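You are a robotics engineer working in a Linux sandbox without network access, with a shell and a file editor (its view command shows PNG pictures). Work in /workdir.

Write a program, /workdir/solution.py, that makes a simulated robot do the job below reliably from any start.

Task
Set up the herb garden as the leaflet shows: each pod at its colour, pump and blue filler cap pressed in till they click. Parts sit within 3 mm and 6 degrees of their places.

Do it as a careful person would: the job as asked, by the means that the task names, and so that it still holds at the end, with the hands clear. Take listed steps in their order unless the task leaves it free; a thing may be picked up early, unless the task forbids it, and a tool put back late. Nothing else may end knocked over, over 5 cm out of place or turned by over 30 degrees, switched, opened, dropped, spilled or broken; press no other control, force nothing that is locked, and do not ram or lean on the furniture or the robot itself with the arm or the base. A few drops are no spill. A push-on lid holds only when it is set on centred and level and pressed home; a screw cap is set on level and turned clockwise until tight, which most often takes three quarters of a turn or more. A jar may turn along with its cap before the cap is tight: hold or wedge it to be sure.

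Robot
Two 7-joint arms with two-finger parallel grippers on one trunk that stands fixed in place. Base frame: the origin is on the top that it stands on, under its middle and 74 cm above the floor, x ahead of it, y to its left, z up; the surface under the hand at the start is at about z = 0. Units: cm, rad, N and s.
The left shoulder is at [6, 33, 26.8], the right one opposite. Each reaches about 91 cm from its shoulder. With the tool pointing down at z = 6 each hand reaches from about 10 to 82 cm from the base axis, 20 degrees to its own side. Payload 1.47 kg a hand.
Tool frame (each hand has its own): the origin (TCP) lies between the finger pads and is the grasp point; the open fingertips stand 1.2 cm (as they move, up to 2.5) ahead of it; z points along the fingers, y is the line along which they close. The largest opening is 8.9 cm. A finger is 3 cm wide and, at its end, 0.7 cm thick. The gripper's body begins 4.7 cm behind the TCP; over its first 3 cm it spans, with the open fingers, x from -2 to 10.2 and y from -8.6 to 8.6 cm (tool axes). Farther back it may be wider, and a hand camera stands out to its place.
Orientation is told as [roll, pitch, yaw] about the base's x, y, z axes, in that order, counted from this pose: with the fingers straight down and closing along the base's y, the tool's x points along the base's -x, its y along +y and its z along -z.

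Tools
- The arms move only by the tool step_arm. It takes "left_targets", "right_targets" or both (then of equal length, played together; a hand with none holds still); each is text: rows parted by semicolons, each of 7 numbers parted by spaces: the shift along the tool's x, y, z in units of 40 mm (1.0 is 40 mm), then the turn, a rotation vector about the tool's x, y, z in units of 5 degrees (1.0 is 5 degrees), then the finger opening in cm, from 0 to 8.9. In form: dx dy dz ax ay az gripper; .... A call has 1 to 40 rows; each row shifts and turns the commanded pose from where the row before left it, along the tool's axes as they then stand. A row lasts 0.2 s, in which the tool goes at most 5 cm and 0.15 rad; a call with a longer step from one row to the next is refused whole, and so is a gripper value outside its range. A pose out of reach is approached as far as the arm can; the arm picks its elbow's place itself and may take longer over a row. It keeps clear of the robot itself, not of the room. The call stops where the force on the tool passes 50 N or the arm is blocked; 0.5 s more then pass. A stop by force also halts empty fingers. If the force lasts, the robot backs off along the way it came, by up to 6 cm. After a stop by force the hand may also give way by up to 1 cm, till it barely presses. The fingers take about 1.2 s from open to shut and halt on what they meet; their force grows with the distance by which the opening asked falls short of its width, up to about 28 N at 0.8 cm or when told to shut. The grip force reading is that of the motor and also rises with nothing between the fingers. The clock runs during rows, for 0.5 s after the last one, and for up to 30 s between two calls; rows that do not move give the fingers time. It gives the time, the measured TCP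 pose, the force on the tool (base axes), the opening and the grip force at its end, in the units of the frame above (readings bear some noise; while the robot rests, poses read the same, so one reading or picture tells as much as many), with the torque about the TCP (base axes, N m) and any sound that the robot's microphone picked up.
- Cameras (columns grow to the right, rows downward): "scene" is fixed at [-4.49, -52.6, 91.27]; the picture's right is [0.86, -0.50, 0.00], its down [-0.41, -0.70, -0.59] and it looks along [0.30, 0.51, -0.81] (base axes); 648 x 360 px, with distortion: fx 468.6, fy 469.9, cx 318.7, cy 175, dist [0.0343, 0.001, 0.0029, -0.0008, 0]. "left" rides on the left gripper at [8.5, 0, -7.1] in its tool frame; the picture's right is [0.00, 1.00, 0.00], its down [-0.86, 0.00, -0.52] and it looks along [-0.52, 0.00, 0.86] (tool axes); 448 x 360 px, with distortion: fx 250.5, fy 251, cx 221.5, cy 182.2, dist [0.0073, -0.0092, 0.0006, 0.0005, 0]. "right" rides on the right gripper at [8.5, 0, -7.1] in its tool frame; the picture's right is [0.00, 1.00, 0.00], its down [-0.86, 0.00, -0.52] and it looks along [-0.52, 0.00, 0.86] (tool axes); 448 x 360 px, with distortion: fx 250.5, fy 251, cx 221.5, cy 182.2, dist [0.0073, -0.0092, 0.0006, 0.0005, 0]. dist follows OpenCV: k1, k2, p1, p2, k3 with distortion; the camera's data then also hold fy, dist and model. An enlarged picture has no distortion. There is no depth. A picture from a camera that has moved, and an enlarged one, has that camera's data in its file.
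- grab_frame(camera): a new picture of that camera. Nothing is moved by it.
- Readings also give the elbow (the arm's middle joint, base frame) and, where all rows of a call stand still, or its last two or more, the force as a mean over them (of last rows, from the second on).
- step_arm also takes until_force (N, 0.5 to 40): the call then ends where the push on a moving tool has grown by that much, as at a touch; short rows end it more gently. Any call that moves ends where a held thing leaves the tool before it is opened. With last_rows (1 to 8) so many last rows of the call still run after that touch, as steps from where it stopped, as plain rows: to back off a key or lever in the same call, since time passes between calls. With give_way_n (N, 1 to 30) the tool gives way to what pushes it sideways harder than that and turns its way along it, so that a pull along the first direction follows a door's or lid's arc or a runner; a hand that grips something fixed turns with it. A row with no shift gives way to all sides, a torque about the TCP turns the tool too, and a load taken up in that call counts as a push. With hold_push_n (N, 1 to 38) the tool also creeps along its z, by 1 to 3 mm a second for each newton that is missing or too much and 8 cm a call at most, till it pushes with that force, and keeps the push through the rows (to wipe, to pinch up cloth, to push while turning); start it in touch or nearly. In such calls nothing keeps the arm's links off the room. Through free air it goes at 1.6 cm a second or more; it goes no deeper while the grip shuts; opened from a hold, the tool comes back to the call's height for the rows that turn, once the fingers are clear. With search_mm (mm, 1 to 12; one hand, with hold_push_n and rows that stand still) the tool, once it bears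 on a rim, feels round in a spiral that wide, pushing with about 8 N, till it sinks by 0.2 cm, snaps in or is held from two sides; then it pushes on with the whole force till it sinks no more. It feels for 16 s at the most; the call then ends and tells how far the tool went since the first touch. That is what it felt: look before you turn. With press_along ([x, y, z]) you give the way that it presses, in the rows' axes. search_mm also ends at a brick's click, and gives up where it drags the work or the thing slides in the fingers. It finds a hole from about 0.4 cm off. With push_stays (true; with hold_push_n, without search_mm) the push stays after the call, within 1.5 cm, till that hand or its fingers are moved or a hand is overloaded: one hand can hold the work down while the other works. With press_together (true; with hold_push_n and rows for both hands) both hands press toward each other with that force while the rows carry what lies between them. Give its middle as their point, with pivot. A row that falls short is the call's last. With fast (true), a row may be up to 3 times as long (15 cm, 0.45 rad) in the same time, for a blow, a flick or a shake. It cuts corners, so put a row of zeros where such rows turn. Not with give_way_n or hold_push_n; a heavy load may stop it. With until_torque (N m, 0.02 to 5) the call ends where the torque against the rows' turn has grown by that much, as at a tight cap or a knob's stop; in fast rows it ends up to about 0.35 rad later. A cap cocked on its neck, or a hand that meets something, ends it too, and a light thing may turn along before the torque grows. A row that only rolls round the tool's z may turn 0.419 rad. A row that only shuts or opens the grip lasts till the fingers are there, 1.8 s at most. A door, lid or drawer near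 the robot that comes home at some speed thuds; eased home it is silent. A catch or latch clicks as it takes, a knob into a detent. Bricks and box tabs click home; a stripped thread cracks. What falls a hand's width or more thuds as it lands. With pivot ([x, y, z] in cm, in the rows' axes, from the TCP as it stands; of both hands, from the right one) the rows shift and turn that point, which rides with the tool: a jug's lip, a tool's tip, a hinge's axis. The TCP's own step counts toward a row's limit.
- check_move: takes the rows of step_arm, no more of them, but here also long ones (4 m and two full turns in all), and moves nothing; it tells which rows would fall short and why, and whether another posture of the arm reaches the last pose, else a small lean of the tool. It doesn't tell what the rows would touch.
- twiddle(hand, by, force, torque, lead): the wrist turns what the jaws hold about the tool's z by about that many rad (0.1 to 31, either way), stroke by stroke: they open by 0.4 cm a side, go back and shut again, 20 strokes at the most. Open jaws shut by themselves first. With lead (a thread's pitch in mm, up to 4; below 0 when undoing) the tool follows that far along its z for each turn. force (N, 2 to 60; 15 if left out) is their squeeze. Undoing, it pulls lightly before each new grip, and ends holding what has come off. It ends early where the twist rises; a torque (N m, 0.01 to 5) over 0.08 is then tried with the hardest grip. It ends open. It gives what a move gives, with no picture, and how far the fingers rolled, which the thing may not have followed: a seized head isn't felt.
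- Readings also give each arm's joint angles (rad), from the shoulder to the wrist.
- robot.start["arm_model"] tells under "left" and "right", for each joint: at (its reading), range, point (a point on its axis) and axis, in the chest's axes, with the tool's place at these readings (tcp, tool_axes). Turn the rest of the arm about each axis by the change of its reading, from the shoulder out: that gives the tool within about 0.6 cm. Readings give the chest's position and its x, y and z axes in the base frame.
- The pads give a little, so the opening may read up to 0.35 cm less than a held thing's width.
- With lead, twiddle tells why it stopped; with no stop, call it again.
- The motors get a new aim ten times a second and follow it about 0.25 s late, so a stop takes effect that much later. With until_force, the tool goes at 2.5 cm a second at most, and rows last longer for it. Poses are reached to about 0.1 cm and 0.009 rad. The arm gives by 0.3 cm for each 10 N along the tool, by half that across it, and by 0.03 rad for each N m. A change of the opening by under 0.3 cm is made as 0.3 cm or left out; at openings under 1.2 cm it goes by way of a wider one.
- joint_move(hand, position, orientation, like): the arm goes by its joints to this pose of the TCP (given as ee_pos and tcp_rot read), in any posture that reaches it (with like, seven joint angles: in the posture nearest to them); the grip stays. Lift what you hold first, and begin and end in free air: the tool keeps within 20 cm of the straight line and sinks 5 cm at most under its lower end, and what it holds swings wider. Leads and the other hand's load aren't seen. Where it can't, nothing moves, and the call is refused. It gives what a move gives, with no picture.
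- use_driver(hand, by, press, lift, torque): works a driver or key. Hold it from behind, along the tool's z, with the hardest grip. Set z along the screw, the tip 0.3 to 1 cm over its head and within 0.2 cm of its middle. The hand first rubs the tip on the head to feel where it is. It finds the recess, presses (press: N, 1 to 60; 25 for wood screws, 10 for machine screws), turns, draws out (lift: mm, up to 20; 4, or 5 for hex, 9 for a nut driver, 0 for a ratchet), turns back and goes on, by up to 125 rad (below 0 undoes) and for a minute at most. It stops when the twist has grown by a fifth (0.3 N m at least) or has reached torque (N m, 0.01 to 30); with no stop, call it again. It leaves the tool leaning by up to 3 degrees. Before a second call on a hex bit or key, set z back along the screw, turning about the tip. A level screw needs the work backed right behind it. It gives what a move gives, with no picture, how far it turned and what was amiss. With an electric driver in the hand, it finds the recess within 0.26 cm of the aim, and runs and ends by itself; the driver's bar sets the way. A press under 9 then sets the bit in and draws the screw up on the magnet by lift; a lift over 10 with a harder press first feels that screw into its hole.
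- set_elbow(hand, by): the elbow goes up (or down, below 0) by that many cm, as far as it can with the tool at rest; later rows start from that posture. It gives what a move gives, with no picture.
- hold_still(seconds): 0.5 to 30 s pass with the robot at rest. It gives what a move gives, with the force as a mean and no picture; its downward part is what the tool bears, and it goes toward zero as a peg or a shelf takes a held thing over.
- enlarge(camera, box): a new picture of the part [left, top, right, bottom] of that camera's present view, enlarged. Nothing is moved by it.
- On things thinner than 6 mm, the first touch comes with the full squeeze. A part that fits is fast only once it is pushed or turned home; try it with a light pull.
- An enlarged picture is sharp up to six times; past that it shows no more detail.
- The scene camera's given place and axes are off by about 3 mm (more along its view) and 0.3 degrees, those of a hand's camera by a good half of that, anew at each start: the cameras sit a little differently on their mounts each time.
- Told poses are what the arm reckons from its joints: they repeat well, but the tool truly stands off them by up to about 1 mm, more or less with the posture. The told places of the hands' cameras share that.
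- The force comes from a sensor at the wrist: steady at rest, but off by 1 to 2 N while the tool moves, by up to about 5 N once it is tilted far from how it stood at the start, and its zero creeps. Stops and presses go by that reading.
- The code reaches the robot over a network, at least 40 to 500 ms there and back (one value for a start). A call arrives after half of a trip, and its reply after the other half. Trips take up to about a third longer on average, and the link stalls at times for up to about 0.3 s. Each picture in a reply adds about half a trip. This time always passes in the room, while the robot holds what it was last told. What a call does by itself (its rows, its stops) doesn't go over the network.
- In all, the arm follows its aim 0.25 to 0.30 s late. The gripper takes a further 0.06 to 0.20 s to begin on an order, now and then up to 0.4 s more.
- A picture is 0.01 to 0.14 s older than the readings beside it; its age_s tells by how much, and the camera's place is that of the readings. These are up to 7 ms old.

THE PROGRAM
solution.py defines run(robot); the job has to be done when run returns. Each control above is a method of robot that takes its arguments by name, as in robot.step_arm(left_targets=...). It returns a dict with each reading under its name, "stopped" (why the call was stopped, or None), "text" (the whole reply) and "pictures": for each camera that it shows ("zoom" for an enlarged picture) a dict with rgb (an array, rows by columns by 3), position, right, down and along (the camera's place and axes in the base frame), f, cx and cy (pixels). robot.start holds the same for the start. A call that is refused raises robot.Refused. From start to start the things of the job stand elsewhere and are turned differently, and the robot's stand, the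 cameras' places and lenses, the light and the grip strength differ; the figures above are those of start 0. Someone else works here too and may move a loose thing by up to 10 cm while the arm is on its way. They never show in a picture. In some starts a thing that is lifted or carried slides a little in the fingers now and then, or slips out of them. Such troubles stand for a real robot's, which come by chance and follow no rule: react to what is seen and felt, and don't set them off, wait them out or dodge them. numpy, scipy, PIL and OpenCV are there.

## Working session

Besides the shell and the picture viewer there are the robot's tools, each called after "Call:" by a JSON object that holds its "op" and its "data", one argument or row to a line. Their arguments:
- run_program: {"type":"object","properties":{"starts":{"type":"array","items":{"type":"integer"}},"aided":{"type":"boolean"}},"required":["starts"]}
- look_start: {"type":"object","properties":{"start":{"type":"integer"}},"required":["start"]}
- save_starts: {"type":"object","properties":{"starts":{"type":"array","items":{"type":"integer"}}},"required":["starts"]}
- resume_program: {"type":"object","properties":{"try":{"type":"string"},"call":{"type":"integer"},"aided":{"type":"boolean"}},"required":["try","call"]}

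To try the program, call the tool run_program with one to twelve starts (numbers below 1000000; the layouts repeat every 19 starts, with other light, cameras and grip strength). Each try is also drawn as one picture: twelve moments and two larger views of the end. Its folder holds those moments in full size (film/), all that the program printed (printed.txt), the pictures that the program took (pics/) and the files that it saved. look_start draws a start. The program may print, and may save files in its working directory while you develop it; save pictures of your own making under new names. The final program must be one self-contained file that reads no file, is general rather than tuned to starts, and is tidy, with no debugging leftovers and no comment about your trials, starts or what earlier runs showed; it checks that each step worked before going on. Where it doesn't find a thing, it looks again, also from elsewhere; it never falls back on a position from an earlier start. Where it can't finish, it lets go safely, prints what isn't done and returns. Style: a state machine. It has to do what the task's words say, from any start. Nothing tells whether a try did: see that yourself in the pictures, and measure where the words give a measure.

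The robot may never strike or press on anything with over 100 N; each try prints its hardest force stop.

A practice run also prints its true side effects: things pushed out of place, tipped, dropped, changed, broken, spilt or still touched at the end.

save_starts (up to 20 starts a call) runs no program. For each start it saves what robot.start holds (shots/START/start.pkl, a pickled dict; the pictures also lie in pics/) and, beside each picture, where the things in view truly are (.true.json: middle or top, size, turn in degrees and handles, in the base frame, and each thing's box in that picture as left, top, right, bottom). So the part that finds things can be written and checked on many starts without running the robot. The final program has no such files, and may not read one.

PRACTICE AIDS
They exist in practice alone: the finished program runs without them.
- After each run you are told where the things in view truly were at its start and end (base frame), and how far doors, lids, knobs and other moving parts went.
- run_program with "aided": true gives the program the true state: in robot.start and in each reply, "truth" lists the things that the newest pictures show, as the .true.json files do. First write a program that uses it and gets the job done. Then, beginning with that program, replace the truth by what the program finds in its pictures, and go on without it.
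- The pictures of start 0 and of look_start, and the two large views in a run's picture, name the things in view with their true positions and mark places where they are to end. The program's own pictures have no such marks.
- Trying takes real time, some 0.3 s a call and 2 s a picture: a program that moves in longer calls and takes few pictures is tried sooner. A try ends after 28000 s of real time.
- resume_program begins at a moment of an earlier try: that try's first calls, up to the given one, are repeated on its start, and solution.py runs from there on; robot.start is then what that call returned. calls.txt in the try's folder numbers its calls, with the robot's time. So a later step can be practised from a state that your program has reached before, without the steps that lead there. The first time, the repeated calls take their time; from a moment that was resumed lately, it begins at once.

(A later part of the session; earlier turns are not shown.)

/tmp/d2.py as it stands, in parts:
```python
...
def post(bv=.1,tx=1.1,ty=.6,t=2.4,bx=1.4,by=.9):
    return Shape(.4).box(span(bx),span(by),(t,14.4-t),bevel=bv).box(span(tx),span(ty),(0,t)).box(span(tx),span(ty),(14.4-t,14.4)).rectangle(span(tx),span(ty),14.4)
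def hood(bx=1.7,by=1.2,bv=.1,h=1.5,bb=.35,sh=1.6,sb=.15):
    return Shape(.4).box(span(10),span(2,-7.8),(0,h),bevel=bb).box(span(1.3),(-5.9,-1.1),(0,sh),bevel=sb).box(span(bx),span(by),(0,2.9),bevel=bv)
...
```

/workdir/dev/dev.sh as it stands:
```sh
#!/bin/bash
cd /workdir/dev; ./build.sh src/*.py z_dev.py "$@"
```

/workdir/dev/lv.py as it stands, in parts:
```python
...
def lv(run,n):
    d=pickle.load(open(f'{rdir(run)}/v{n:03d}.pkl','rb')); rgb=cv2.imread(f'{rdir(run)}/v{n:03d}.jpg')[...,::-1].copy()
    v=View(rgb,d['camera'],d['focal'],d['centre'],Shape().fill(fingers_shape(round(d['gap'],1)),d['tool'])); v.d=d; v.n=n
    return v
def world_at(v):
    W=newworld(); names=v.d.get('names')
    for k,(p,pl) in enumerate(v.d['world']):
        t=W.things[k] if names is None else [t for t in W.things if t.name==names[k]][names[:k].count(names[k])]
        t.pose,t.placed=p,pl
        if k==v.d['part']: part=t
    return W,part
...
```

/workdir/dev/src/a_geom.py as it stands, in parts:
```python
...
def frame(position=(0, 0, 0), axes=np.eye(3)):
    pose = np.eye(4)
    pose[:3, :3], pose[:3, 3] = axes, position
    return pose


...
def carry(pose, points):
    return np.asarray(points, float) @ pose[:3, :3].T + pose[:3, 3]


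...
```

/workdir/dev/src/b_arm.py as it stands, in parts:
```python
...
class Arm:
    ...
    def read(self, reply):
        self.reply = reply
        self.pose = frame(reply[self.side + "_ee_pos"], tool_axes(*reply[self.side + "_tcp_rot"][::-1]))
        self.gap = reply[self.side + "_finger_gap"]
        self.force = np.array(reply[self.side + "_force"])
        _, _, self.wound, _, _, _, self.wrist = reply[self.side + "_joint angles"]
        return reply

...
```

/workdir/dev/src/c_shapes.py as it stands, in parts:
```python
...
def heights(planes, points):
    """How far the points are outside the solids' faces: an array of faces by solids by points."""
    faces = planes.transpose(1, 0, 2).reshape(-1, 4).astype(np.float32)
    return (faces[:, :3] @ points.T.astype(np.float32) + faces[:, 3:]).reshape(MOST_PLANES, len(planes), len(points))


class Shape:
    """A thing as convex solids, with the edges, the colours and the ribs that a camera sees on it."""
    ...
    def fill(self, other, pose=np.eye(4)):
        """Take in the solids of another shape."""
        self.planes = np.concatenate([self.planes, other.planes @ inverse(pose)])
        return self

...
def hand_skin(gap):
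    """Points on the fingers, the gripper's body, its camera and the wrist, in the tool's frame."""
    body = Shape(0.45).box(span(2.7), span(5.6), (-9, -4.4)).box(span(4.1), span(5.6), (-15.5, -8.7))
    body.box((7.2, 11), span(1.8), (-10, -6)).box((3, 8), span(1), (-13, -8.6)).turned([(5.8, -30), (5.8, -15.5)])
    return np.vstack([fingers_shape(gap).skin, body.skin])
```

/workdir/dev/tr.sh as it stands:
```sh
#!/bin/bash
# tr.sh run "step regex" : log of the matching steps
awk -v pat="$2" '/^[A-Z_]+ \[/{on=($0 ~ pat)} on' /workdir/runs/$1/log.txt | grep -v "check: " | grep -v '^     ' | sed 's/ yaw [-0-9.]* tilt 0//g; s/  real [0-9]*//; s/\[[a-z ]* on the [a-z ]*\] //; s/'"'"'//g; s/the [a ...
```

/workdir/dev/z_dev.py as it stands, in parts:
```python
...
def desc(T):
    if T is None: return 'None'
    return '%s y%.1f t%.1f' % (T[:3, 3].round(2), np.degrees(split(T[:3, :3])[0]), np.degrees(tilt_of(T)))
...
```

```bash
cd /workdir/dev; ./tr.sh 022_start46 "pump on" | head -120
```

```text
SURVEY right call 0
 mount [ 0.14 0.02 -0.24] [0.02 0.01 0. ]
 mount [ 0.03 0.1 -0.09] [ 0.02 -0. -0.1 ]
 search v3 tank 0.49
 search v3 leaflet 1.84
 search v3 deck 0.69
 search v3 hood 0.58
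 search v3 lamp board 1.01
 search v3 green pod 0.39
 search v3 purple pod 0.39
 search v3 yellow pod 0.46
 search v3 red pod 0.28
 search v3 pod board 0.74
 search v3 cap 0.34
 search v3 pump 0.42
 search v3 post 0.62
 search v3 cone 0.57
 search v3 cone 0.46
 search v3 cone 0.45
 search v3 cone 0.42
 search v3 dome 0.40
 search v3 dome 0.37
 search v3 dome 0.41
 search v3 dome 0.33
 search v4 red pod 0.49
 cpu 37
INSPECT left call 27
 search v5 pump 0.70
 search v6 pump 0.56
 part [29.5 41.96 2.68] y150.5 t104.2 
APPROACH left call 33
 confirm v7 pump True merit 0.48 [0.05 0.13 0.02] [-2.7 1.5 0.7] 
 part [29.56 42.09 2.7 ] y151.7 t107.3 
 grip to_seat False pitch 60 lean 48 twist 0.38 open 5.6 [0.7 0. 2.15] w 4.0 cost 2.3
APPROACH left call 36
 confirm v8 pump True merit 0.60 [-0.06 -0.05 -0.07] [ 0.9 -0.8 -0.5] 
 part [29.5 42.05 2.63] y150.7 t106.2 
 grip to_seat False pitch 45 lean 62 twist -2.82 open 5.6 [-0.7 -0. 2.15] w 4.0 cost 1.5
PICK left call 39
 gap 4.0 F before [0.3 0.1 0.2] after [ 0.1 0. -0.6]
SET_ASIDE left call 44
 in hand v9 True merit 0.48 [-0.04 0.01 0.05] [-0. 0.1 0.5]
 #48 t118 {until_force: 5.0} [40.11 13.03 3.39] F[-0.5 -0.1 1.2] gap 4.0 STOP | touch {}
 let go: errors [17.73 -2.01 1.65] F [-0.5 -0.1 1.2]
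INSPECT left call 50
 search v10 pump 0.47
 search v11 pump 0.50
 part [40.04 9.27 1.75] y176.6 t93.1 
APPROACH left call 56
 confirm v12 pump True merit 0.61 [-0.08 0.17 -0.27] [1.7 3.2 0.2] 
 part [39.96 9.43 1.48] y-179.8 t91.5 
 grip to_seat False pitch 30 lean 62 twist -1.63 open 5.6 [-0.7 0. 2.45] w 4.0 cost 1.3
PICK left call 59
 #61 t139 {until_force: 5.0} [40.05 17.66 5.38] F[-0.6 -0.1 1.7] gap 5.6 STOP | touch {}
 !! TROUBLE Trouble the left hand did not get through (stopped in row 8 (left hand): the force on the tool changed by as much as was asked; the commanded pose now lies on
RECOVER left call 61
INSPECT left call 62
 search v13 pump 0.54
 search v14 pump 0.54
 part [40. 9.27 1.67] y178.8 t92.6 
APPROACH left call 68
 confirm v15 pump True merit 0.74 [-0.03 0.11 -0.18] [1.2 0.6 0. ] 
 part [39.97 9.38 1.49] y179.4 t91.4 
 grip to_seat False pitch 30 lean 61 twist -1.63 open 5.6 [-0.7 -0. 2.15] w 4.0 cost 1.0
PICK left call 71
 #73 t161 {until_force: 5.0} [40.18 17.7 5.36] F[ 0.1 -0.2 0.2] gap 5.6 STOP | touch {}
 !! TROUBLE Trouble the left hand did not get through (stopped in row 7 (left hand): the force on the tool changed by as much as was asked; the commanded pose now lies on
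RECOVER left call 73
INSPECT left call 74
 search v16 pump 0.54
 search v17 pump 0.54
 part [40.02 9.35 1.59] y177.2 t92.7 
APPROACH left call 80
 confirm v18 pump True merit 0.53 [-0.03 0.14 -0.32] [ 2.8 1.7 -0. ] 
 part [39.98 9.49 1.27] y178.9 t89.9 
 grip to_seat False pitch 60 lean 30 twist 1.80 open 5.6 [0.7 0. 2.15] w 4.0 cost 2.2
PICK left call 83
 gap 4.0 F before [ 0. -0.1 0.2] after [-0.2 0. -0.7]
SET_ASIDE left call 88
 in hand v19 True merit 0.70 [-0.04 0.03 -0.06] [-0.2 0.1 -0.4]
 #92 t204 {until_force: 5.0} [25.94 53.74 3.22] F[-0.4 -0.6 0.1] gap 4.0 STOP | touch {}
 let go: errors [55.87 -0.5 0.52] F [-0.4 -0.6 0.1]
INSPECT left call 94
 search v20 pump 1.00
 part [25.97 55.85 0.31] y178.5 t0.0 
APPROACH left call 97
 confirm v21 pump True merit 0.61 [ 0.02 0. -0.19] [-0. -0. -0.1] 
 part [26. 55.85 0.11] y178.5 t0.0 
 grip to_seat True pitch 0 lean 0 twist 0.69 open 5.6 [0. 0. 1.85] w 4.0 cost 0.0
PICK left call 100
 #104 t225 {} [25.9 55.92 7.59] F[-0.6 0.2 0.1] gap 1.84 STOP | the held thing left the tool; the commanded pose is now the {}
 !! TROUBLE Slipped the pump slipped out of the fingers
RECOVER left call 104
SURVEY left call 106
 search v22 pump 0.54
INSPECT left call 112
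 search v23 pump 0.89
 search v24 pump 0.71
 part [25.31 52.91 1.53] y-23.6 t93.0 
APPROACH left call 118
 confirm v25 pump True merit 0.57 [ 0.04 -0.04 -0.09] [-0.1 -0.1 -0.2] 
 part [25.35 52.87 1.44] y-23.6 t93.0 
 grip to_seat False pitch 90 lean 3 twist 0.42 open 5.6 [0. 0. 1.85] w 4.0 cost 3.7
PICK left call 121
 gap 4.0 F before [-0.5 -0.1 0.2] after [-0.3 0. -0.6]
SET_ASIDE left call 127
 in hand v26 True merit 0.42 [ 0.05 0.01 -0.07] [-0. -0. 0.]
 #131 t270 {until_force: 5.0} [36. 54.03 3.26] F[-0.5 0.1 0.3] gap 4.0 STOP | touch {}
 let go: errors [54.75 -1.79 1.89] F [-0.5 0.1 0.3]
INSPECT left call 133
 search v27 pump 0.84
 search v28 pump 0.71
 part [37.34 56.17 1.54] y-31.1 t92.8 
APPROACH left call 139
 confirm v29 pump True merit 0.63 [ 0. -0. 0.01] [-0. 0.2 -0.1] 
 part [37.35 56.17 1.56] y-31.3 t92.7 
 grip to_seat False pitch 45 lean 48 twist 0.79 open 5.6 [-0.35 -0. 1.85] w 4.0 cost 1.1
PICK left call 144
 gap 4.0 F before [-0.8 -0.1 -0.4] after [-0.9 0. -1.5]
SET_ASIDE left call 148
```

View /workdir/runs/022_start46/film.png

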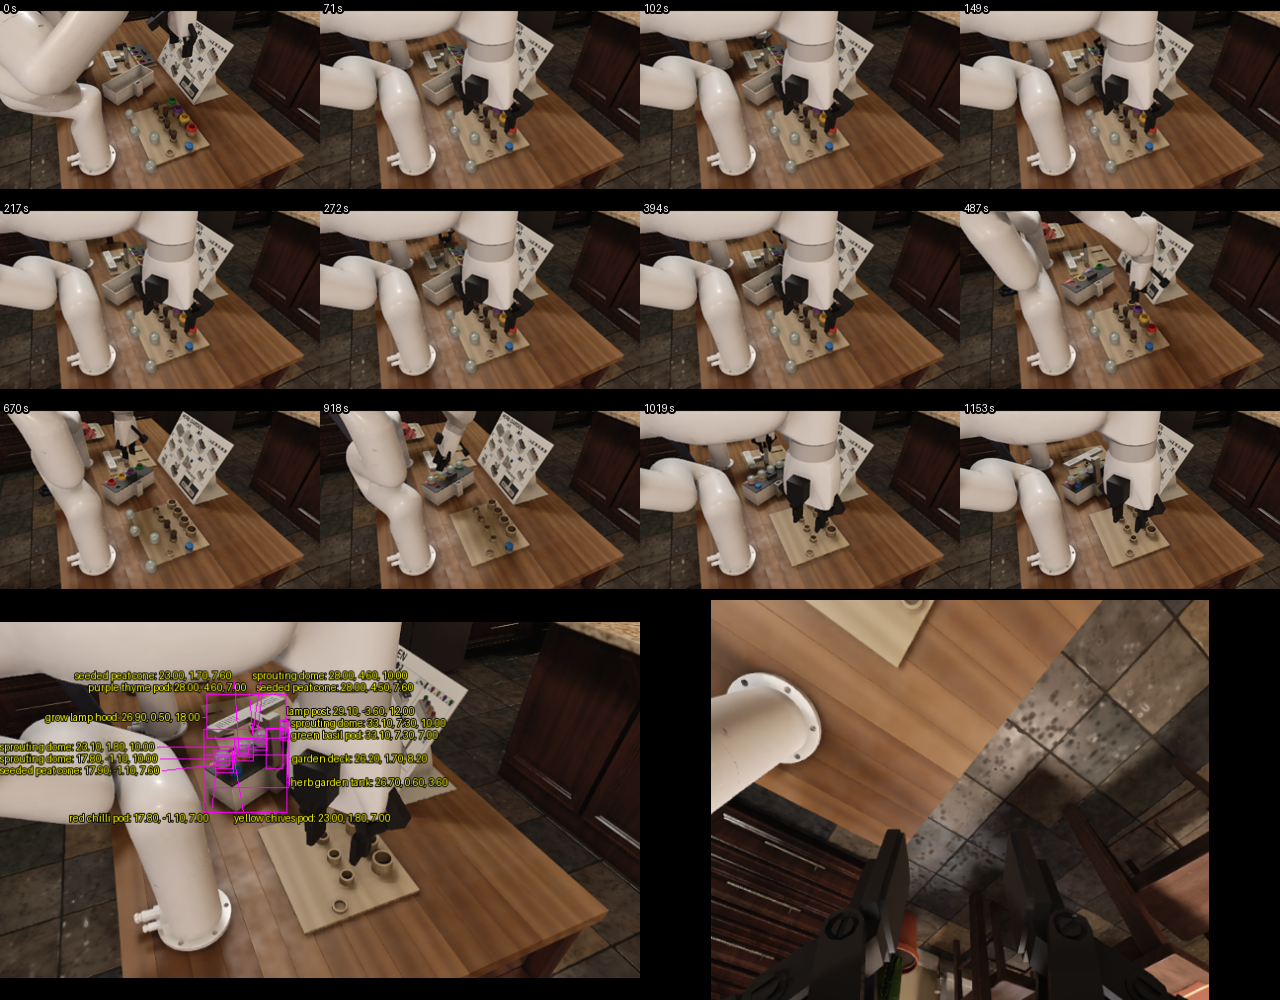

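```bash
cd /workdir/dev; cat jb.py; grep -n "def hand_skin" -B3 -A32 src/c_shapes.py; grep -E "^(5[6-9]|6[0-2]|7[1-3]) " ../runs/022_start46/joints.txt; ls ../runs/022_start46/film ../runs/022_start46/pics | head -40
```

```text
exec(open('/workdir/dev/lv.py').read())
import os
class R:
    Refused=KeyError
def jobs(run): return sorted(glob.glob(rdir(run)+'/job_*.pkl'),key=lambda f:int(f.split('_')[-1][:-4]))
_OV={}
def loadjob(path):
    d=pickle.load(open(path,'rb')); r=R(); r.start=d['start']
    for p in r.start['pictures'].values(): p['rgb']=np.zeros(p['rgb'],np.uint8)
    J=Job(r)
    for t,a in zip(J.world.things+J.steps,d['things']+d['steps']): t.__dict__.update(a)
    for folder,n in d['overviews']:
        key=(os.path.basename(folder or os.path.dirname(path)),n)
        if key not in _OV:
            if len(_OV)>8: _OV.clear()
            _OV[key]=lv(*key)
        J.world.overviews.append(_OV[key])
    J.step=next((s for s in J.steps if not s.done),None)
    if J.step: J.step.part=min((p for p in J.step.parts if not p.placed),key=lambda p:p.failures)
    return J
def chain(J):
    st=J.step; part=st.part; out=[]
    for rep in range(5):
        first='left' if part.centre()[1]>0 else 'right'; c=None
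        sides=sorted([s for s,h in J.hands.items() if np.linalg.norm(part.centre()-h.base)<75],key=lambda s:s!=first)
        for att,side in itertools.product(('seated','upright','lying','inverted'),sides):
            h=J.hands[side]; T=st.targets() if att=='seated' else h.rests_for(part,dict(upright=UPRIGHT,lying=LYING,inverted=INVERTED)[att])
            G=[*grips_on(part),*(rough_grips_on(part) if att in('lying','inverted') else ())]
            if att=='seated' and st.clicks: G=[g for g in G if -g.pose[2,2]>np.cos(.35)]
            c=next(iter(h.good_grips(part,G,T)),None)
            if c: break
        if not c: return out+['NONE']
        g,t=c; out.append('%s%s p%.0f%s'%(side[0],att[:2],np.degrees(np.arccos(-np.clip(g.pose[2,2],-1,1))),' R%.1f'%g.width if not isinstance(g.point,tuple) else ''))
        if att=='seated': return out
        part.pose=shifted(t.pose,-UP*carry(t.pose,part.shape.skin)[:,2].min()); out[-1]+='^'*bool(apart(t.pose,part.pose)[0]>.1)
    return out+['LOOP']
325-
326-
327-@functools.cache
328:def hand_skin(gap):
329-    """Points on the fingers, the gripper's body, its camera and the wrist, in the tool's frame."""
330-    body = Shape(0.45).box(span(2.7), span(5.6), (-9, -4.4)).box(span(4.1), span(5.6), (-15.5, -8.7))
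331-    body.box((7.2, 11), span(1.8), (-10, -6)).box((3, 8), span(1), (-13, -8.6)).turned([(5.8, -30), (5.8, -15.5)])
332-    return np.vstack([fingers_shape(gap).skin, body.skin])
58 step_arm left [-0.47  0.28  0.29  2.53  1.2   1.12 -2.8 ] [40. 20.  6.] [-0.1  1.1  1.5] [18. 38. 54.]
60 step_arm left [-0.45  0.27  0.29  2.52  1.17  1.1  -2.71] [40. 20.  7.] [0.  1.1 1.6] [18. 37. 54.]
61 step_arm left [-0.41  0.3   0.32  2.53  1.24  1.05 -2.73] [40. 18.  5.] [0.  1.1 1.6] [19. 37. 53.]
62 step_arm left [-0.51  0.22  0.23  2.5   1.06  1.2  -2.67] [40. 24.  9.] [0.  1.1 1.6] [16. 38. 54.]
72 step_arm left [-0.42  0.26  0.26  2.53  1.2   1.1  -2.73] [40. 20.  6.] [0.  1.1 1.6] [18. 37. 54.]
73 step_arm left [-0.38  0.3   0.29  2.52  1.25  1.06 -2.75] [40. 18.  5.] [0.  1.1 1.6] [19. 37. 53.]
../runs/022_start46/film:
00_0s.png
01_71s.png
02_102s.png
03_149s.png
04_217s.png
05_272s.png
06_394s.png
07_487s.png
08_670s.png
09_918s.png
10_1019s.png
11_1153s.png

../runs/022_start46/pics:
000_left.json
000_left.png
000_right.json
000_right.png
000_scene.json
000_scene.png
003_zoom.json
003_zoom.png
004_zoom.json
004_zoom.png
005_zoom.json
005_zoom.png
006_zoom.json
006_zoom.png
011_zoom.json
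011_zoom.png
012_zoom.json
012_zoom.png
013_zoom.json
013_zoom.png
014_zoom.json
014_zoom.png
018_zoom.json
018_zoom.png
019_zoom.json
```

```bash
cd /workdir/dev; cat lv.py; cat src/c_shapes.py | sed -n 150,332p
```

```text
# load saved dev views
import sys,pickle,time,glob
exec(''.join(open(f).read() for f in sorted(glob.glob('/workdir/dev/src/*.py'))))
np.set_printoptions(precision=2,suppress=True,linewidth=200)
def desc(T):
    if T is None: return 'None'
    return '%s y%.1f t%.1f' % (T[:3, 3].round(2), np.degrees(split(T[:3, :3])[0]), np.degrees(tilt_of(T)))
def rdir(run): return sorted(glob.glob(f'/workdir/runs/{run}'))[-1]
def newworld(): return World([np.array([6,33.,0]),np.array([6,-33.,0])])
def lv(run,n):
    d=pickle.load(open(f'{rdir(run)}/v{n:03d}.pkl','rb')); rgb=cv2.imread(f'{rdir(run)}/v{n:03d}.jpg')[...,::-1].copy()
    v=View(rgb,d['camera'],d['focal'],d['centre'],Shape().fill(fingers_shape(round(d['gap'],1)),d['tool'])); v.d=d; v.n=n
    return v
def world_at(v):
    W=newworld(); names=v.d.get('names')
    for k,(p,pl) in enumerate(v.d['world']):
        t=W.things[k] if names is None else [t for t in W.things if t.name==names[k]][names[:k].count(names[k])]
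        t.pose,t.placed=p,pl
        if k==v.d['part']: part=t
    return W,part
def overlay(view, items, k=1.5, label='', gamma=0.8):
    im=cv2.resize((255*(view.rgb/255.)**gamma).astype(np.uint8),None,fx=k,fy=k,interpolation=cv2.INTER_CUBIC)
    for shape,pose in items:
        if pose is None: continue
        pts,_,off,w=edge_offsets(shape,pose,view,0.06)
        if not len(pts): continue
        for (u,v),ww in zip((view.project(pts)[0]+0.5)*k-0.5,w):
            cv2.circle(im,(int(round(u*16)),int(round(v*16))),20,(0,255,0) if ww>0.4 else (255,0,0),-1,cv2.LINE_AA,4)
    cv2.putText(im,label,(3,16),0,0.55,(255,255,0),2)
    return im
def mont(ims,cols=3,out='/tmp/a.png'):
    h=max(i.shape[0] for i in ims); w=max(i.shape[1] for i in ims); M=np.zeros((h*((len(ims)+cols-1)//cols),w*cols,3),np.uint8)
    for k,i in enumerate(ims): M[h*(k//cols):h*(k//cols)+i.shape[0],w*(k%cols):w*(k%cols)+i.shape[1]]=i
    cv2.imwrite(out,M[...,::-1])
def tune(build,params,cases,rounds=3,step=0.08,spread=0.03):
    P=dict(params)
    def score(P):
        sh=build(**P); tot=[]
        for p0,views,doubt,axes in cases:
            F=refine(sh,p0,views,doubt,axes,(0.25,0.15,0.08,0.04))
            w=np.concatenate([edge_offsets(sh,F,v,spread)[3] for v in views]); tot.append(w.mean() if len(w) else 0)
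        return np.mean(tot)
    best=score(P); first=best
    for r in range(rounds):
        for k in P:
            for sg in (1,-1):
                moved=False
                while True:
                    Q=dict(P); Q[k]=round(P[k]+sg*step,3); s=score(Q)
                    if s>best+1e-4: P,best,moved=Q,s,True
                    else: break
                if moved: break
        step/=2
    print(build.__name__,len(cases),'%.3f->%.3f'%(first,best),P,flush=True); return P
def crop(v,items,point,half,size=480,label=''):
    u,d=v.project(np.array(point,float)); h=half*v.focal/d; k=size/(2*h); im=overlay(v,items,k,'')
    im=cv2.copyMakeBorder(im,size,size,size,size,0); c=((u+.5)*k).astype(int)+size; c=np.clip(c,size//2,np.array(im.shape[1::-1])-size//2)
    im=im[c[1]-size//2:c[1]+size//2,c[0]-size//2:c[0]+size//2].copy(); cv2.putText(im,label,(3,16),0,0.55,(255,255,0),2); return im
FLANGE_TOP = 3.66
PLUG = 0.58
CAP_TOP = 1.92
LAMP_Y = -7.76
HOOD_TOP = 2.9
POST_HOLDER = (8.1, -2.5, BOARD_TOP)
HOOD_TO_BOARD = (0, 2.8, 0)
DECK_TO_BOARD = (0, -8.0, 0)
POD_HOLDERS = (-10.5, -4.9, 0.7, 6.3)
POD_ROW = 7.5
LEAFLET_LEAN = frame([0, 0, 0.6], turn(UP * -np.pi / 2) @ turn([np.radians(60), 0, 0]))


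def tank_shape():
    """Origin under the middle of the trough; the post's socket is toward +y."""
    shape = Shape(0.8)
    for side in (-1, 1):
        shape.box(span(12), span(0.2, side * 4.8), (0, TANK_TOP), outline=False)
        shape.box(span(0.2, side * 11.8), span(5), (0, TANK_TOP), outline=False)
        shape.box(span(2.47), span(0.2, SEAT[1] + side * 1.67), (0, 1.4), outline=False)
        shape.box(span(0.2, side * 2.27), span(1.87, SEAT[1]), (0, 1.4), outline=False)
    shape.box(span(12), span(5), (0, 0.6), outline=False)
    shape.box(span(1.7), span(1.2, SOCKET_Y), (0, TANK_TOP), outline=False)
    shape.hulls.append(Shape().box(span(12), span(5), (0, TANK_TOP), bevel=0.1).hulls[0])
    shape.rectangle(span(12), span(5), TANK_TOP).rectangle(span(11.62), span(4.62), TANK_TOP)
    shape.rectangle(span(1.7), span(1.2, SOCKET_Y), TANK_TOP, 0.3)
    shape.rectangle(span(1.14), span(0.64, SOCKET_Y), TANK_TOP, 0.2)
    for z in (0.6, 1.4):
        shape.rectangle(span(2.47), span(1.87, SEAT[1]), z, 0.4).rectangle(span(2.07), span(1.47, SEAT[1]), z, 0.4)
    shape.patch("white", grid(np.linspace(-11, 11, 8), (-4.8, 4.8), TANK_TOP))
    return shape.patch("white", grid((-1.4, -0.5, 0.5, 1.4), (5.3, 7.1), TANK_TOP))


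def pump_shape():
    shape = Shape().box(span(2), span(1.4), (0, PUMP_TOP), outline=False)
    shape.rectangle(span(2), span(1.4), 0).rectangle(span(2), span(1.4), PUMP_TOP)
    shape.turned([(0.28, PUMP_TOP), (0.28, 5.2)]).ring(0.5, 4.25, step=0.2)
    for x, y, _ in grid((-2, 2), (-1.4, 1.4), 0):
        shape.line((x, y, 0), (x, y, PUMP_TOP))
    for x, y, _ in grid(np.add.outer(np.linspace(-1.2, 1.2, 7), (-0.08, 0.08)).ravel(), (-1.4, 1.4), 0):
        shape.line((x, y, 1.2), (x, y, 3.0), 0.9)
    shape.patch("grey", grid((-1.6, 0, 1.6), (-1.41, 1.41), (0.5, 3.6)))
    shape.patch("grey", grid((-2.01, 2.01), (-0.8, 0.8), (0.8, 2.2, 3.6)))
    shape.patch("grey", grid((-1.5, 1.5), (-0.8, 0.8), (-0.01, PUMP_TOP + 0.01)))
    return shape.patch("blue", np.vstack([circle(0.29, 4.5, 6), circle(0.29, 4.9, 6), circle(0.4, 4.26, 6)]))


def deck_shape():
    """Origin on the underside of the plate, where it meets the tank's rim."""
    shape = Shape(0.6).box(span(12), span(5), (0, DECK_TOP))
    shape.box(span(11.5), span(4.5), (-0.7, 0), outline=False)
    shape.box(span(2.8), span(0.6, HANDLE_Y), (DECK_TOP, 2.8), outline=False)
    shape.ring(1.0, DECK_TOP, FILLER, 0.3)
    for colour, (x, y) in HOLES.items():
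        shape.ring(2.08, DECK_TOP, (x, y), 0.4).ring(1.63, DECK_TOP, (x, y), 0.4)
        shape.rectangle(span(2.3, x), (-4.92, -3.76), DECK_TOP)
        shape.patch(colour, circle(1.83, DECK_TOP, 10, (x, y)))
    return shape.patch("grey", grid((-11, -8, -5, 5, 6.5, 11), (1.5, 4.2), DECK_TOP))


def pod_shape(colour):
    shape = Shape().turned([(1.06, 0), (1.55, BASKET)]).turned([(2, BASKET), (2, FLANGE_TOP)]).ring(2, FLANGE_TOP)
    shape.turned([(1.46, FLANGE_TOP), (1.46, 4.3)]).ring(1.46, 4.3).ring(1.23, 4.3)
    return shape.patch(colour, np.vstack([circle(1.8, 3.71, 12), circle(1.38, 4.31, 8), circle(2.0, 3.2, 12)]))


def cone_shape():
    shape = Shape().turned([(0.81, 0), (1.2, 4.4)]).ring(0.3, 4.4).ring(1.18, 4.4)
    return shape.patch("peat", np.vstack([circle(0.75, 4.41, 10), circle(1.14, 3.5, 8), circle(1.0, 1.8, 8)]))


def dome_shape():
    shape = Shape(clear=True).turned([(1.97, 0), (1.97, 1.9), (1.75, 2.5), (1.19, 2.9), (0.3, 3.0)])
    shape.ring(1.74, 0, step=0.5).ring(1.88, 2.19, step=0.5)
    return shape.patch("glass", np.vstack([circle(1.2, 2.7, 10), circle(0.6, 2.2, 6), circle(1.2, 1.2, 10)]))


def cap_shape():
    shape = Shape(0.2).turned([(0.76, 0), (0.92, 0.2), (0.92, PLUG)]).turned([(1.41, PLUG), (1.41, 1.8), (1.35, CAP_TOP)])
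    shape.ring(1.36, CAP_TOP, step=0.4)
    shape.ribs = Shape(0.3).fill(shape)
    for way in circle(1, 0, 40):
        shape.ribs.line(1.41 * way + 0.75 * UP, 1.41 * way + 1.7 * UP).line(0.4 * way + CAP_TOP * UP, 1.2 * way + CAP_TOP * UP)
    return shape.patch("blue", np.vstack([circle(0.8, 1.93, 8), circle(1.42, 1.3, 12), circle(0.6, -0.01, 6)]))


def post_shape():
    shape = Shape(0.25).box(span(1.4), span(0.9), (2.47, POST_LENGTH - 2.47), bevel=0.2)
    for x, y, _ in grid((-1.36, 1.36), (-0.86, 0.86), 0):
        shape.line((x, y, 2.6), (x, y, POST_LENGTH - 2.6), 0.4)
    for end, inward in ((0, 1), (POST_LENGTH, -1)):
        tip, chamfer, shoulder = end + inward * np.array([0, 0.385, 2.52])
        shape.box(span(1.06), span(0.49), sorted((tip, chamfer)), outline=False).rectangle(span(1.06), span(0.49), tip)
        shape.box(span(1.11), span(0.55), sorted((chamfer, shoulder))).rectangle(span(1.11), span(0.55), chamfer)
        shape.rectangle(span(1.35), span(0.85), shoulder)
    shape.patch("grey", grid((-0.6, 0.6), (-0.56, 0.56), (1.2, POST_LENGTH - 1.2)))
    return shape.patch("grey", grid((-0.6, 0, 0.6), 0, POST_LENGTH + 0.01))


def hood_shape():
    """Origin under the middle of its socket; the lamp lies toward -y."""
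    shape = Shape(0.5).box(span(10), span(2.08, LAMP_Y), (0, 1.5), bevel=0.35)
    shape.box(span(1.3), (LAMP_Y + 1.9, -1.1), (0, 1.48), bevel=0.15).box(span(1.64), span(1.14), (0, HOOD_TOP), bevel=0.1)
    for x in np.multiply.outer((-1, 1), np.add.outer(3.5 + 0.7 * np.arange(8), (-0.1, 0.1))).ravel():
        shape.line((x, LAMP_Y - 1.2, 1.5), (x, LAMP_Y + 1.2, 1.5), 1.2)
    shape.rectangle(span(1.59), span(1.09), HOOD_TOP, 0.4)
    shape.patch("white", grid((-9.3, -2, 0, 2, 9.3), (LAMP_Y - 1, LAMP_Y + 1), 1.51))
    return shape.patch("white", np.vstack([grid(0, (-5, -3), 1.49), grid((-1, 1), 0, 2.91)]))


def pod_board_shape():
    """The board with the holders for the pods, the cones and the cap."""
    shape = Shape(1.0).box(span(13.45), span(11.45), (0, BOARD_TOP))
    holders = [((x, y), radius, top) for x in POD_HOLDERS for y, radius, top in ((POD_ROW, 1.95, 3.6), (0, 1.35, 2.4))]
    for centre, radius, top in holders + [((11, -3.8), 1.35, 1.5)]:
        shape.turned([(radius, BOARD_TOP), (radius, top)], centre, outline=False).ring(radius - 0.4, top, centre, 0.5)
    return shape.patch("board", grid(np.linspace(-12.6, 12.6, 7), (-10.6, -3.5, 3.5, 10.6), BOARD_TOP))


def lamp_board_shape():
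    """The board with the rests for the deck and the hood, and the holder for the post."""
    shape = Shape(1.0).box(span(13.45), span(13.45), (0, BOARD_TOP))
    shape.box(span(1.7, POST_HOLDER[0]), span(1.2, POST_HOLDER[1]), (BOARD_TOP, 3.2))
    for x in (-5.8, 5.8):
        shape.box(span(0.4, x), (4.5, 11.5), (BOARD_TOP, 1.7), outline=False)
        shape.box(span(0.4, x * 1.17), (-13, -8.2), (BOARD_TOP, 1.5), outline=False)
    return shape.patch("board", grid((-12.6, 12.6), np.linspace(-12.6, 12.6, 7), BOARD_TOP))


def leaflet_shape():
    """Origin under the middle of its lower edge; it leans back toward +x."""
    sheet = Shape(1.5).box(span(21), (0, 29.7), (-0.5, 0), outline=False).rectangle(span(21), (0, 29.7), 0)
    for y in (9.5, 18.3):
        sheet.line((-20, y, 0), (20, y, 0))
    for x, low, high in ((-20.1, 1, 27), (-10.05, 1, 27), (0, 9.5, 27), (5.05, 1, 9.5), (10.05, 9.5, 27), (20.1, 1, 27)):
        sheet.line((x, low, 0), (x, high, 0), 1.0)
    sheet.patch("white", np.vstack([grid(np.linspace(-20.5, 20.5, 12), (0.4, 9), 0), grid((-20.5, 20.5), (3, 6, 12, 15), 0)]))
    return Shape(1.5).add(sheet, LEAFLET_LEAN).box((8, 16), span(21), (0, 13), outline=False)


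def stand_shape(bases):
    """The robot's own feet: those of its arms and that of the camera mast between them."""
    shape = Shape(1.0).box((-15, 7), span(5.5), (0, 24), outline=False)
    for base in bases:
        shape.turned([(6.6, 0), (6.6, 1.5)], base[:2], outline=False).turned([(4.8, 0), (4.8, 30)], base[:2], outline=False)
    return shape


def finger_outline(gap, pivot):
    """The edges of the open fingers that the hand's camera sees against the table."""
    shape = Shape(0.1)
    shape.skin = pivot[None]
    for line in (((1.066, -0.009, 1.075), (-0.934, -0.009, 1.075)), ((-1.335, -0.007, 0.62), (-1.335, -0.007, -2.38)),
                 ((1.538, 0.3, 1.144), (1.538, 0.6, 1.144)), ((1.534, 0.8, 0.91), (1.534, 0.8, 0.21)),
                 ((1.635, 0.81, -0.98), (1.635, 0.81, -2.28))):
        for side in (-1, 1):
            ends = np.add(line, [0, gap / 2, 0]) * [1, side, 1]
            shape.line(*ends, min(0.1, np.linalg.norm(ends[1] - ends[0]) / 8))
    return shape


def finger_tip(gap):
    """How far the fingertips stand ahead of the TCP; the linkage draws them back as it opens."""
    return np.interp(gap, (0, 2, 4, 6, 7.5, 8.9), (2.5, 2.55, 2.45, 2.15, 1.75, 1.2))


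@functools.cache
def fingers_shape(gap):
    shape, tip = Shape(0.2), finger_tip(gap)
    for side in (-1, 1):
        for half_width, inner, outer, low, high in ((1.5, 0, 0.7, 3.7, 0), (1.5, 0.7, 1.4, 5, 1.1),
                                                    (1.3, 0, 2.2, 6, 4), (0.8, 0, 4.6, 8.5, 5.5)):
            ys = sorted((side * (gap / 2 + inner), side * (gap / 2 + outer)))
            shape.box(span(half_width), ys, (tip - low, tip - high), outline=False)
    return shape


@functools.cache
def hand_skin(gap):
    """Points on the fingers, the gripper's body, its camera and the wrist, in the tool's frame."""
    body = Shape(0.45).box(span(2.7), span(5.6), (-9, -4.4)).box(span(4.1), span(5.6), (-15.5, -8.7))
    body.box((7.2, 11), span(1.8), (-10, -6)).box((3, 8), span(1), (-13, -8.6)).turned([(5.8, -30), (5.8, -15.5)])
    return np.vstack([fingers_shape(gap).skin, body.skin])
```

```bash
cd /workdir/dev; cat > /tmp/c1.py <<'E'
exec(open('/workdir/dev/jb.py').read())
v=lv('022_start46',12); W,part=world_at(v)
T=v.d['tool']; print(desc(T), desc(W.deck.pose), desc(W.post.pose), desc(W.hood.pose))
for adv in (0,2,2.5,3,5,7):
    P=T@frame([0,0,adv]); pts=carry(P,hand_skin(5.6))
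    out=[]
    for t in (W.deck,W.post,W.hood,W.lamp_board,W.tank):
        sh=Shape().fill(t.shape,t.pose); d=heights(sh.planes,pts).max(0).min(0); k=d.argmin(); out.append('%s %.1f %s'%(t.name,d[k],hand_skin(5.6)[k].round(1)))
    print(adv,P[:3,3],out)
im=cv2.imread('/workdir/runs/022_start46/film/03_149s.png'); print(im.shape)
a=cv2.resize(im[0:200,180:400],None,fx=3,fy=3,interpolation=cv2.INTER_CUBIC)
im=cv2.imread('/workdir/runs/022_start46/film/11_1153s.png')
b=cv2.resize(im[60:260,250:470],None,fx=3,fy=3,interpolation=cv2.INTER_CUBIC)
cv2.imwrite('/tmp/a.png',np.hstack([a,b]))
E
OMP_NUM_THREADS=1 python /tmp/c1.py; ./tr.sh 022_start46 "deck on" | head
```

```text
[39.89 19.99  6.51] y93.1 t116.8 [39.65 30.4   1.87] y-87.0 t0.8 [29.59 21.91  0.94] y-87.1 t0.2 [28.73 29.82  1.42] y-86.6 t1.7
0 [39.89 19.99  6.51] ['deck 1.6 [-1.5  3.5  2.2]', 'post 2.0 [ 0.8  7.4 -3.3]', 'hood 3.6 [-0.8  7.4 -5.3]', 'lamp board 3.2 [-1.5  3.5  2.2]', 'tank 4.5 [1.5 3.5 2.2]']
2 [39.9  18.21  5.61] ['deck 0.9 [-1.5  3.5  1.7]', 'post 1.9 [ 0.8  7.4 -3.3]', 'hood 3.9 [-0.5  5.6 -7.2]', 'lamp board 2.3 [-1.5  3.5  2.2]', 'tank 3.6 [1.5 4.2 1.1]']
2.5 [39.91 17.76  5.38] ['deck 0.9 [-1.5  3.5  1.3]', 'post 1.9 [ 0.8  7.4 -3.3]', 'hood 4.0 [-1.   5.6 -8.7]', 'lamp board 2.1 [-1.5  3.5  2.2]', 'tank 3.3 [1.5 4.2 1.1]']
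3 [39.91 17.31  5.15] ['deck 0.8 [-4.1 -1.1 -8.7]', 'post 1.9 [ 0.8  7.4 -3.3]', 'hood 3.9 [-0.5  5.6 -8.1]', 'lamp board 1.9 [-1.5  3.5  2.2]', 'tank 3.1 [1.5 4.2 1.1]']
5 [39.92 15.53  4.25] ['deck 0.8 [ -4.1  -1.1 -10.6]', 'post 1.9 [ 0.8  7.4 -4.3]', 'hood 4.0 [-1.   5.6 -9.7]', 'lamp board 1.4 [-1.5  4.2  1.1]', 'tank 2.2 [1.5 4.2 1.1]']
7 [39.93 13.74  3.35] ['deck 0.3 [-2.7  4.5 -4.4]', 'post 1.9 [ 0.8  7.4 -6.3]', 'hood 4.0 [ -1.    5.6 -11.6]', 'lamp board 1.5 [-1.5  4.2 -0.8]', 'tank 1.4 [1.5 4.2 1.1]']
(400, 640, 3)
INSPECT left call 191
 #193 t384 {} [38.46 33.67 28.77] F[-0.2 0. 0.3] gap 8.88 | 
 search v38 deck 0.99
 part [40.08 29.52 1.75] y-87.5 t0.0 TRUE d[ 0.18 -0.08 0. ]
APPROACH left call 194
 confirm v39 deck True merit 0.54 [-0.03 0.01 -0.11] [ 0. 0. -0.1] TRUE d[ 0.14 -0.06 -0.11]
 part [40.04 29.54 1.64] y-87.6 t0.0 TRUE d[ 0.14 -0.06 -0.11]
 grip to_seat True pitch 0 lean 0 twist 1.70 open 2.8 [0. 0. 1.73] w 1.2 cost 0.0
PICK left call 197
 gap 1.2 F before [-0.3 -0.3 0.4] after [-0.5 -0.1 -1.3]
```

View /tmp/a.png

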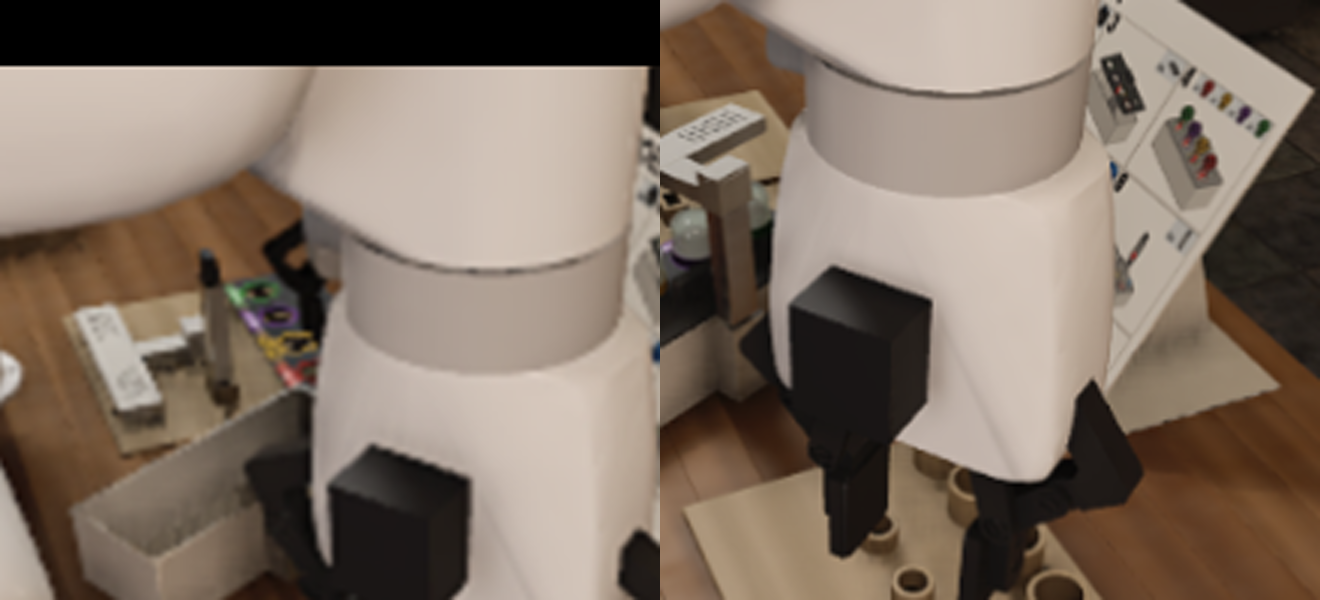

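```bash
cd /workdir/dev; sed -i 's/\.box(span(4\.1), span(5\.6), (-15\.5, -8\.7))/.box(span(5.3), span(5.6), (-15.5, -8.7))/' src/c_shapes.py; ./dev.sh; ./tr.sh 022_start44 "dome on the yellow" | head -50; ./tr.sh 022_start43 "(APPROACH|PICK|INSPECT) .pump" | head -30;  ./tr.sh 022_start46 "(PICK|AIM|ALIGN) .hood" | head -30
```

```text
1967 ../solution.py
INSPECT right call 353
 search v74 dome 0.79
 part [ 28.82 -27.44 0.8 ] y0.9 t0.0 TRUE d[0.12 0.16 0. ]
APPROACH right call 356
 confirm v75 dome True merit 0.60 [ 0.64 -0.88 -0.87] [ 0. -0. -164.9] TRUE d[-0.65 1.28 -0.86]
 part [ 29.45 -28.32 -0.06] y0.9 t0.0 TRUE d[-0.65 1.28 -0.86]
 grip to_seat True pitch 0 lean 0 twist -1.38 open 5.6 [0. 0. 2.] w 4.0 cost 0.0
PICK right call 359
 !! TROUBLE Trouble the fingers missed the dome
RECOVER right call 364
 #365 t604 {} [ 29.44 -28.25 4.98] F[-0.4 -0.6 -0.2] gap 0.0 STOP | the held thing left the tool; the commanded pose is now the {}
INSPECT right call 365
 search v76 dome 0.05
 !! TROUBLE Trouble it is not where it was
RECOVER right call 368
SURVEY right call 369
 search v77 dome 0.48
INSPECT right call 375
 search v78 dome 0.79
 part [ 33.31 -34.01 0.69] y-21.0 t0.0 TRUE d[ 0.01 -0.01 -0.11]
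APPROACH right call 378
 confirm v79 dome True merit 0.48 [ 0. 0.06 -0.09] [ 0. 0. -15.] TRUE d[ 0.01 0.05 -0.2 ]
 part [ 33.31 -33.95 0.6 ] y-21.0 t0.0 TRUE d[ 0.01 0.05 -0.2 ]
 grip to_seat True pitch 0 lean 0 twist -0.04 open 5.6 [0. 0. 1.85] w 4.0 cost 0.0
PICK right call 381
 gap 3.91 F before [ 0. -0.3 0.1] after [-0.1 -0.5 -0.4]
AIM right call 387
 follow v80 deck True merit 0.70 [ 0.19 -0.05 0. ] [0. 0. 0.]
 in hand v81 True merit 0.62 [-0. 0.01 -0.16] [-0.2 0.5 -0. ]
 tank [39.61 -5.96 -0. ] y-176.0 t0.1 TRUE d[0.09 0.05 0. ] | part TRUE d[ 1.16 -0.95 -0.13]
INSERT right call 393
 #397 t646 {until_force: 5.0} [36.68 -4.54 11.5 ] F[-0.5 -0.3 0.8] gap 3.91 STOP | touch {}
 let go: errors [ 0.07 -0.09 0. ] F [-0.5 -0.3 0.8]
CHECK right call 399
 adjust v82 deck rate 0.83 [-0. 0.04 0. ] [0. 0. 0.] TRUE d[0.09 0.09 0. ]
 seated v82 merit 0.53 TRUE d[-0. 0.05 0.06]
 seats? [ 0.19 -0.01 0. ]
INSPECT left call 42
 search v7 pump 1.00
 part [34.32 34.72 1.01] y86.6 t0.0 
APPROACH left call 45
 confirm v8 pump True merit 0.61 [ 0.01 0.01 -0.13] [ 0. -0. 0.1] 
 part [34.33 34.73 0.88] y86.7 t0.0 
 grip to_seat True pitch 0 lean 0 twist -0.12 open 5.6 [0. 0. 1.85] w 4.0 cost 0.0
PICK left call 48
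 !! TROUBLE Trouble the fingers missed the pump
INSPECT left call 54
 search v9 pump 0.67
 part [30.25 33.53 1.04] y86.9 t6.0 
APPROACH left call 57
 confirm v10 pump True merit 0.57 [ 0.4 -0.07 -0.12] [-1.4 -5.8 0.3] 
 part [30.65 33.46 0.92] y87.2 t0.0 
 grip to_seat True pitch 0 lean 0 twist -0.07 open 5.6 [0. 0. 1.85] w 4.0 cost 0.0
PICK left call 60
 gap 4.0 F before [ 0.1 -0.2 -0.1] after [ 0.2 -0.7 -0.9]
PICK left call 588
 gap 2.21 F before [-0.3 -0.2 0.2] after [-0.3 -0.1 -0.8]
AIM left call 594
 follow v124 deck True merit 0.48 [ 0.14 -0.01 0. ] [0. 0. 0.1]
 in hand v125 True merit 0.73 [-0.03 0.03 -0.17] [-0.9 -1.7 1.2]
 tank [26.32 1.73 0. ] y-151.6 t0.0 TRUE d[0.19 0.08 0. ] | part TRUE d[ 1.11 0.61 -0.22] yaw -152.0 tilt 2
ALIGN left call 600
 in hand v126 True merit 0.52 [ 0.01 0. -0.02] [ 0. -0. -0.]
 adjust v126 post rate 0.69 [0.03 0.02 0. ] [0. 0. 0.] TRUE d[0.22 0.09 0. ]
 tank [26.36 1.75 0. ] y-151.6 t0.0 TRUE d[0.22 0.09 0. ] | part TRUE d[ 0.04 -0.1 -0.16] yaw -151.0 tilt 1
AIM left call 610
 #612 t1108 {} [27.89 -4.51 27.39] F[-0.1 -0.2 -0.6] gap 2.21 | 
 follow v127 deck True merit 0.66 [-0.05 0.01 -0. ] [ 0. 0. -0.1]
 in hand v128 True merit 0.80 [ 0.01 -0. 0. ] [0.3 0.2 0.1]
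 tank [26.31 1.76 0. ] y-151.6 t0.0 TRUE d[0.18 0.1 0. ] | part TRUE d[ 1.23 0.67 -0.17] yaw -151.0 tilt 1
ALIGN left call 616
 in hand v129 True merit 0.36 [-0. -0.01 -0.01] [ 0. -0.1 -0. ]
 adjust v129 post rate 0.72 [-0.06 -0.04 0. ] [0. 0. 0.] TRUE d[0.12 0.06 0. ]
 tank [26.25 1.71 0. ] y-151.6 t0.0 TRUE d[0.12 0.06 0. ] | part TRUE d[ 0.01 -0.1 -0.14] yaw -151.0 tilt 1
```

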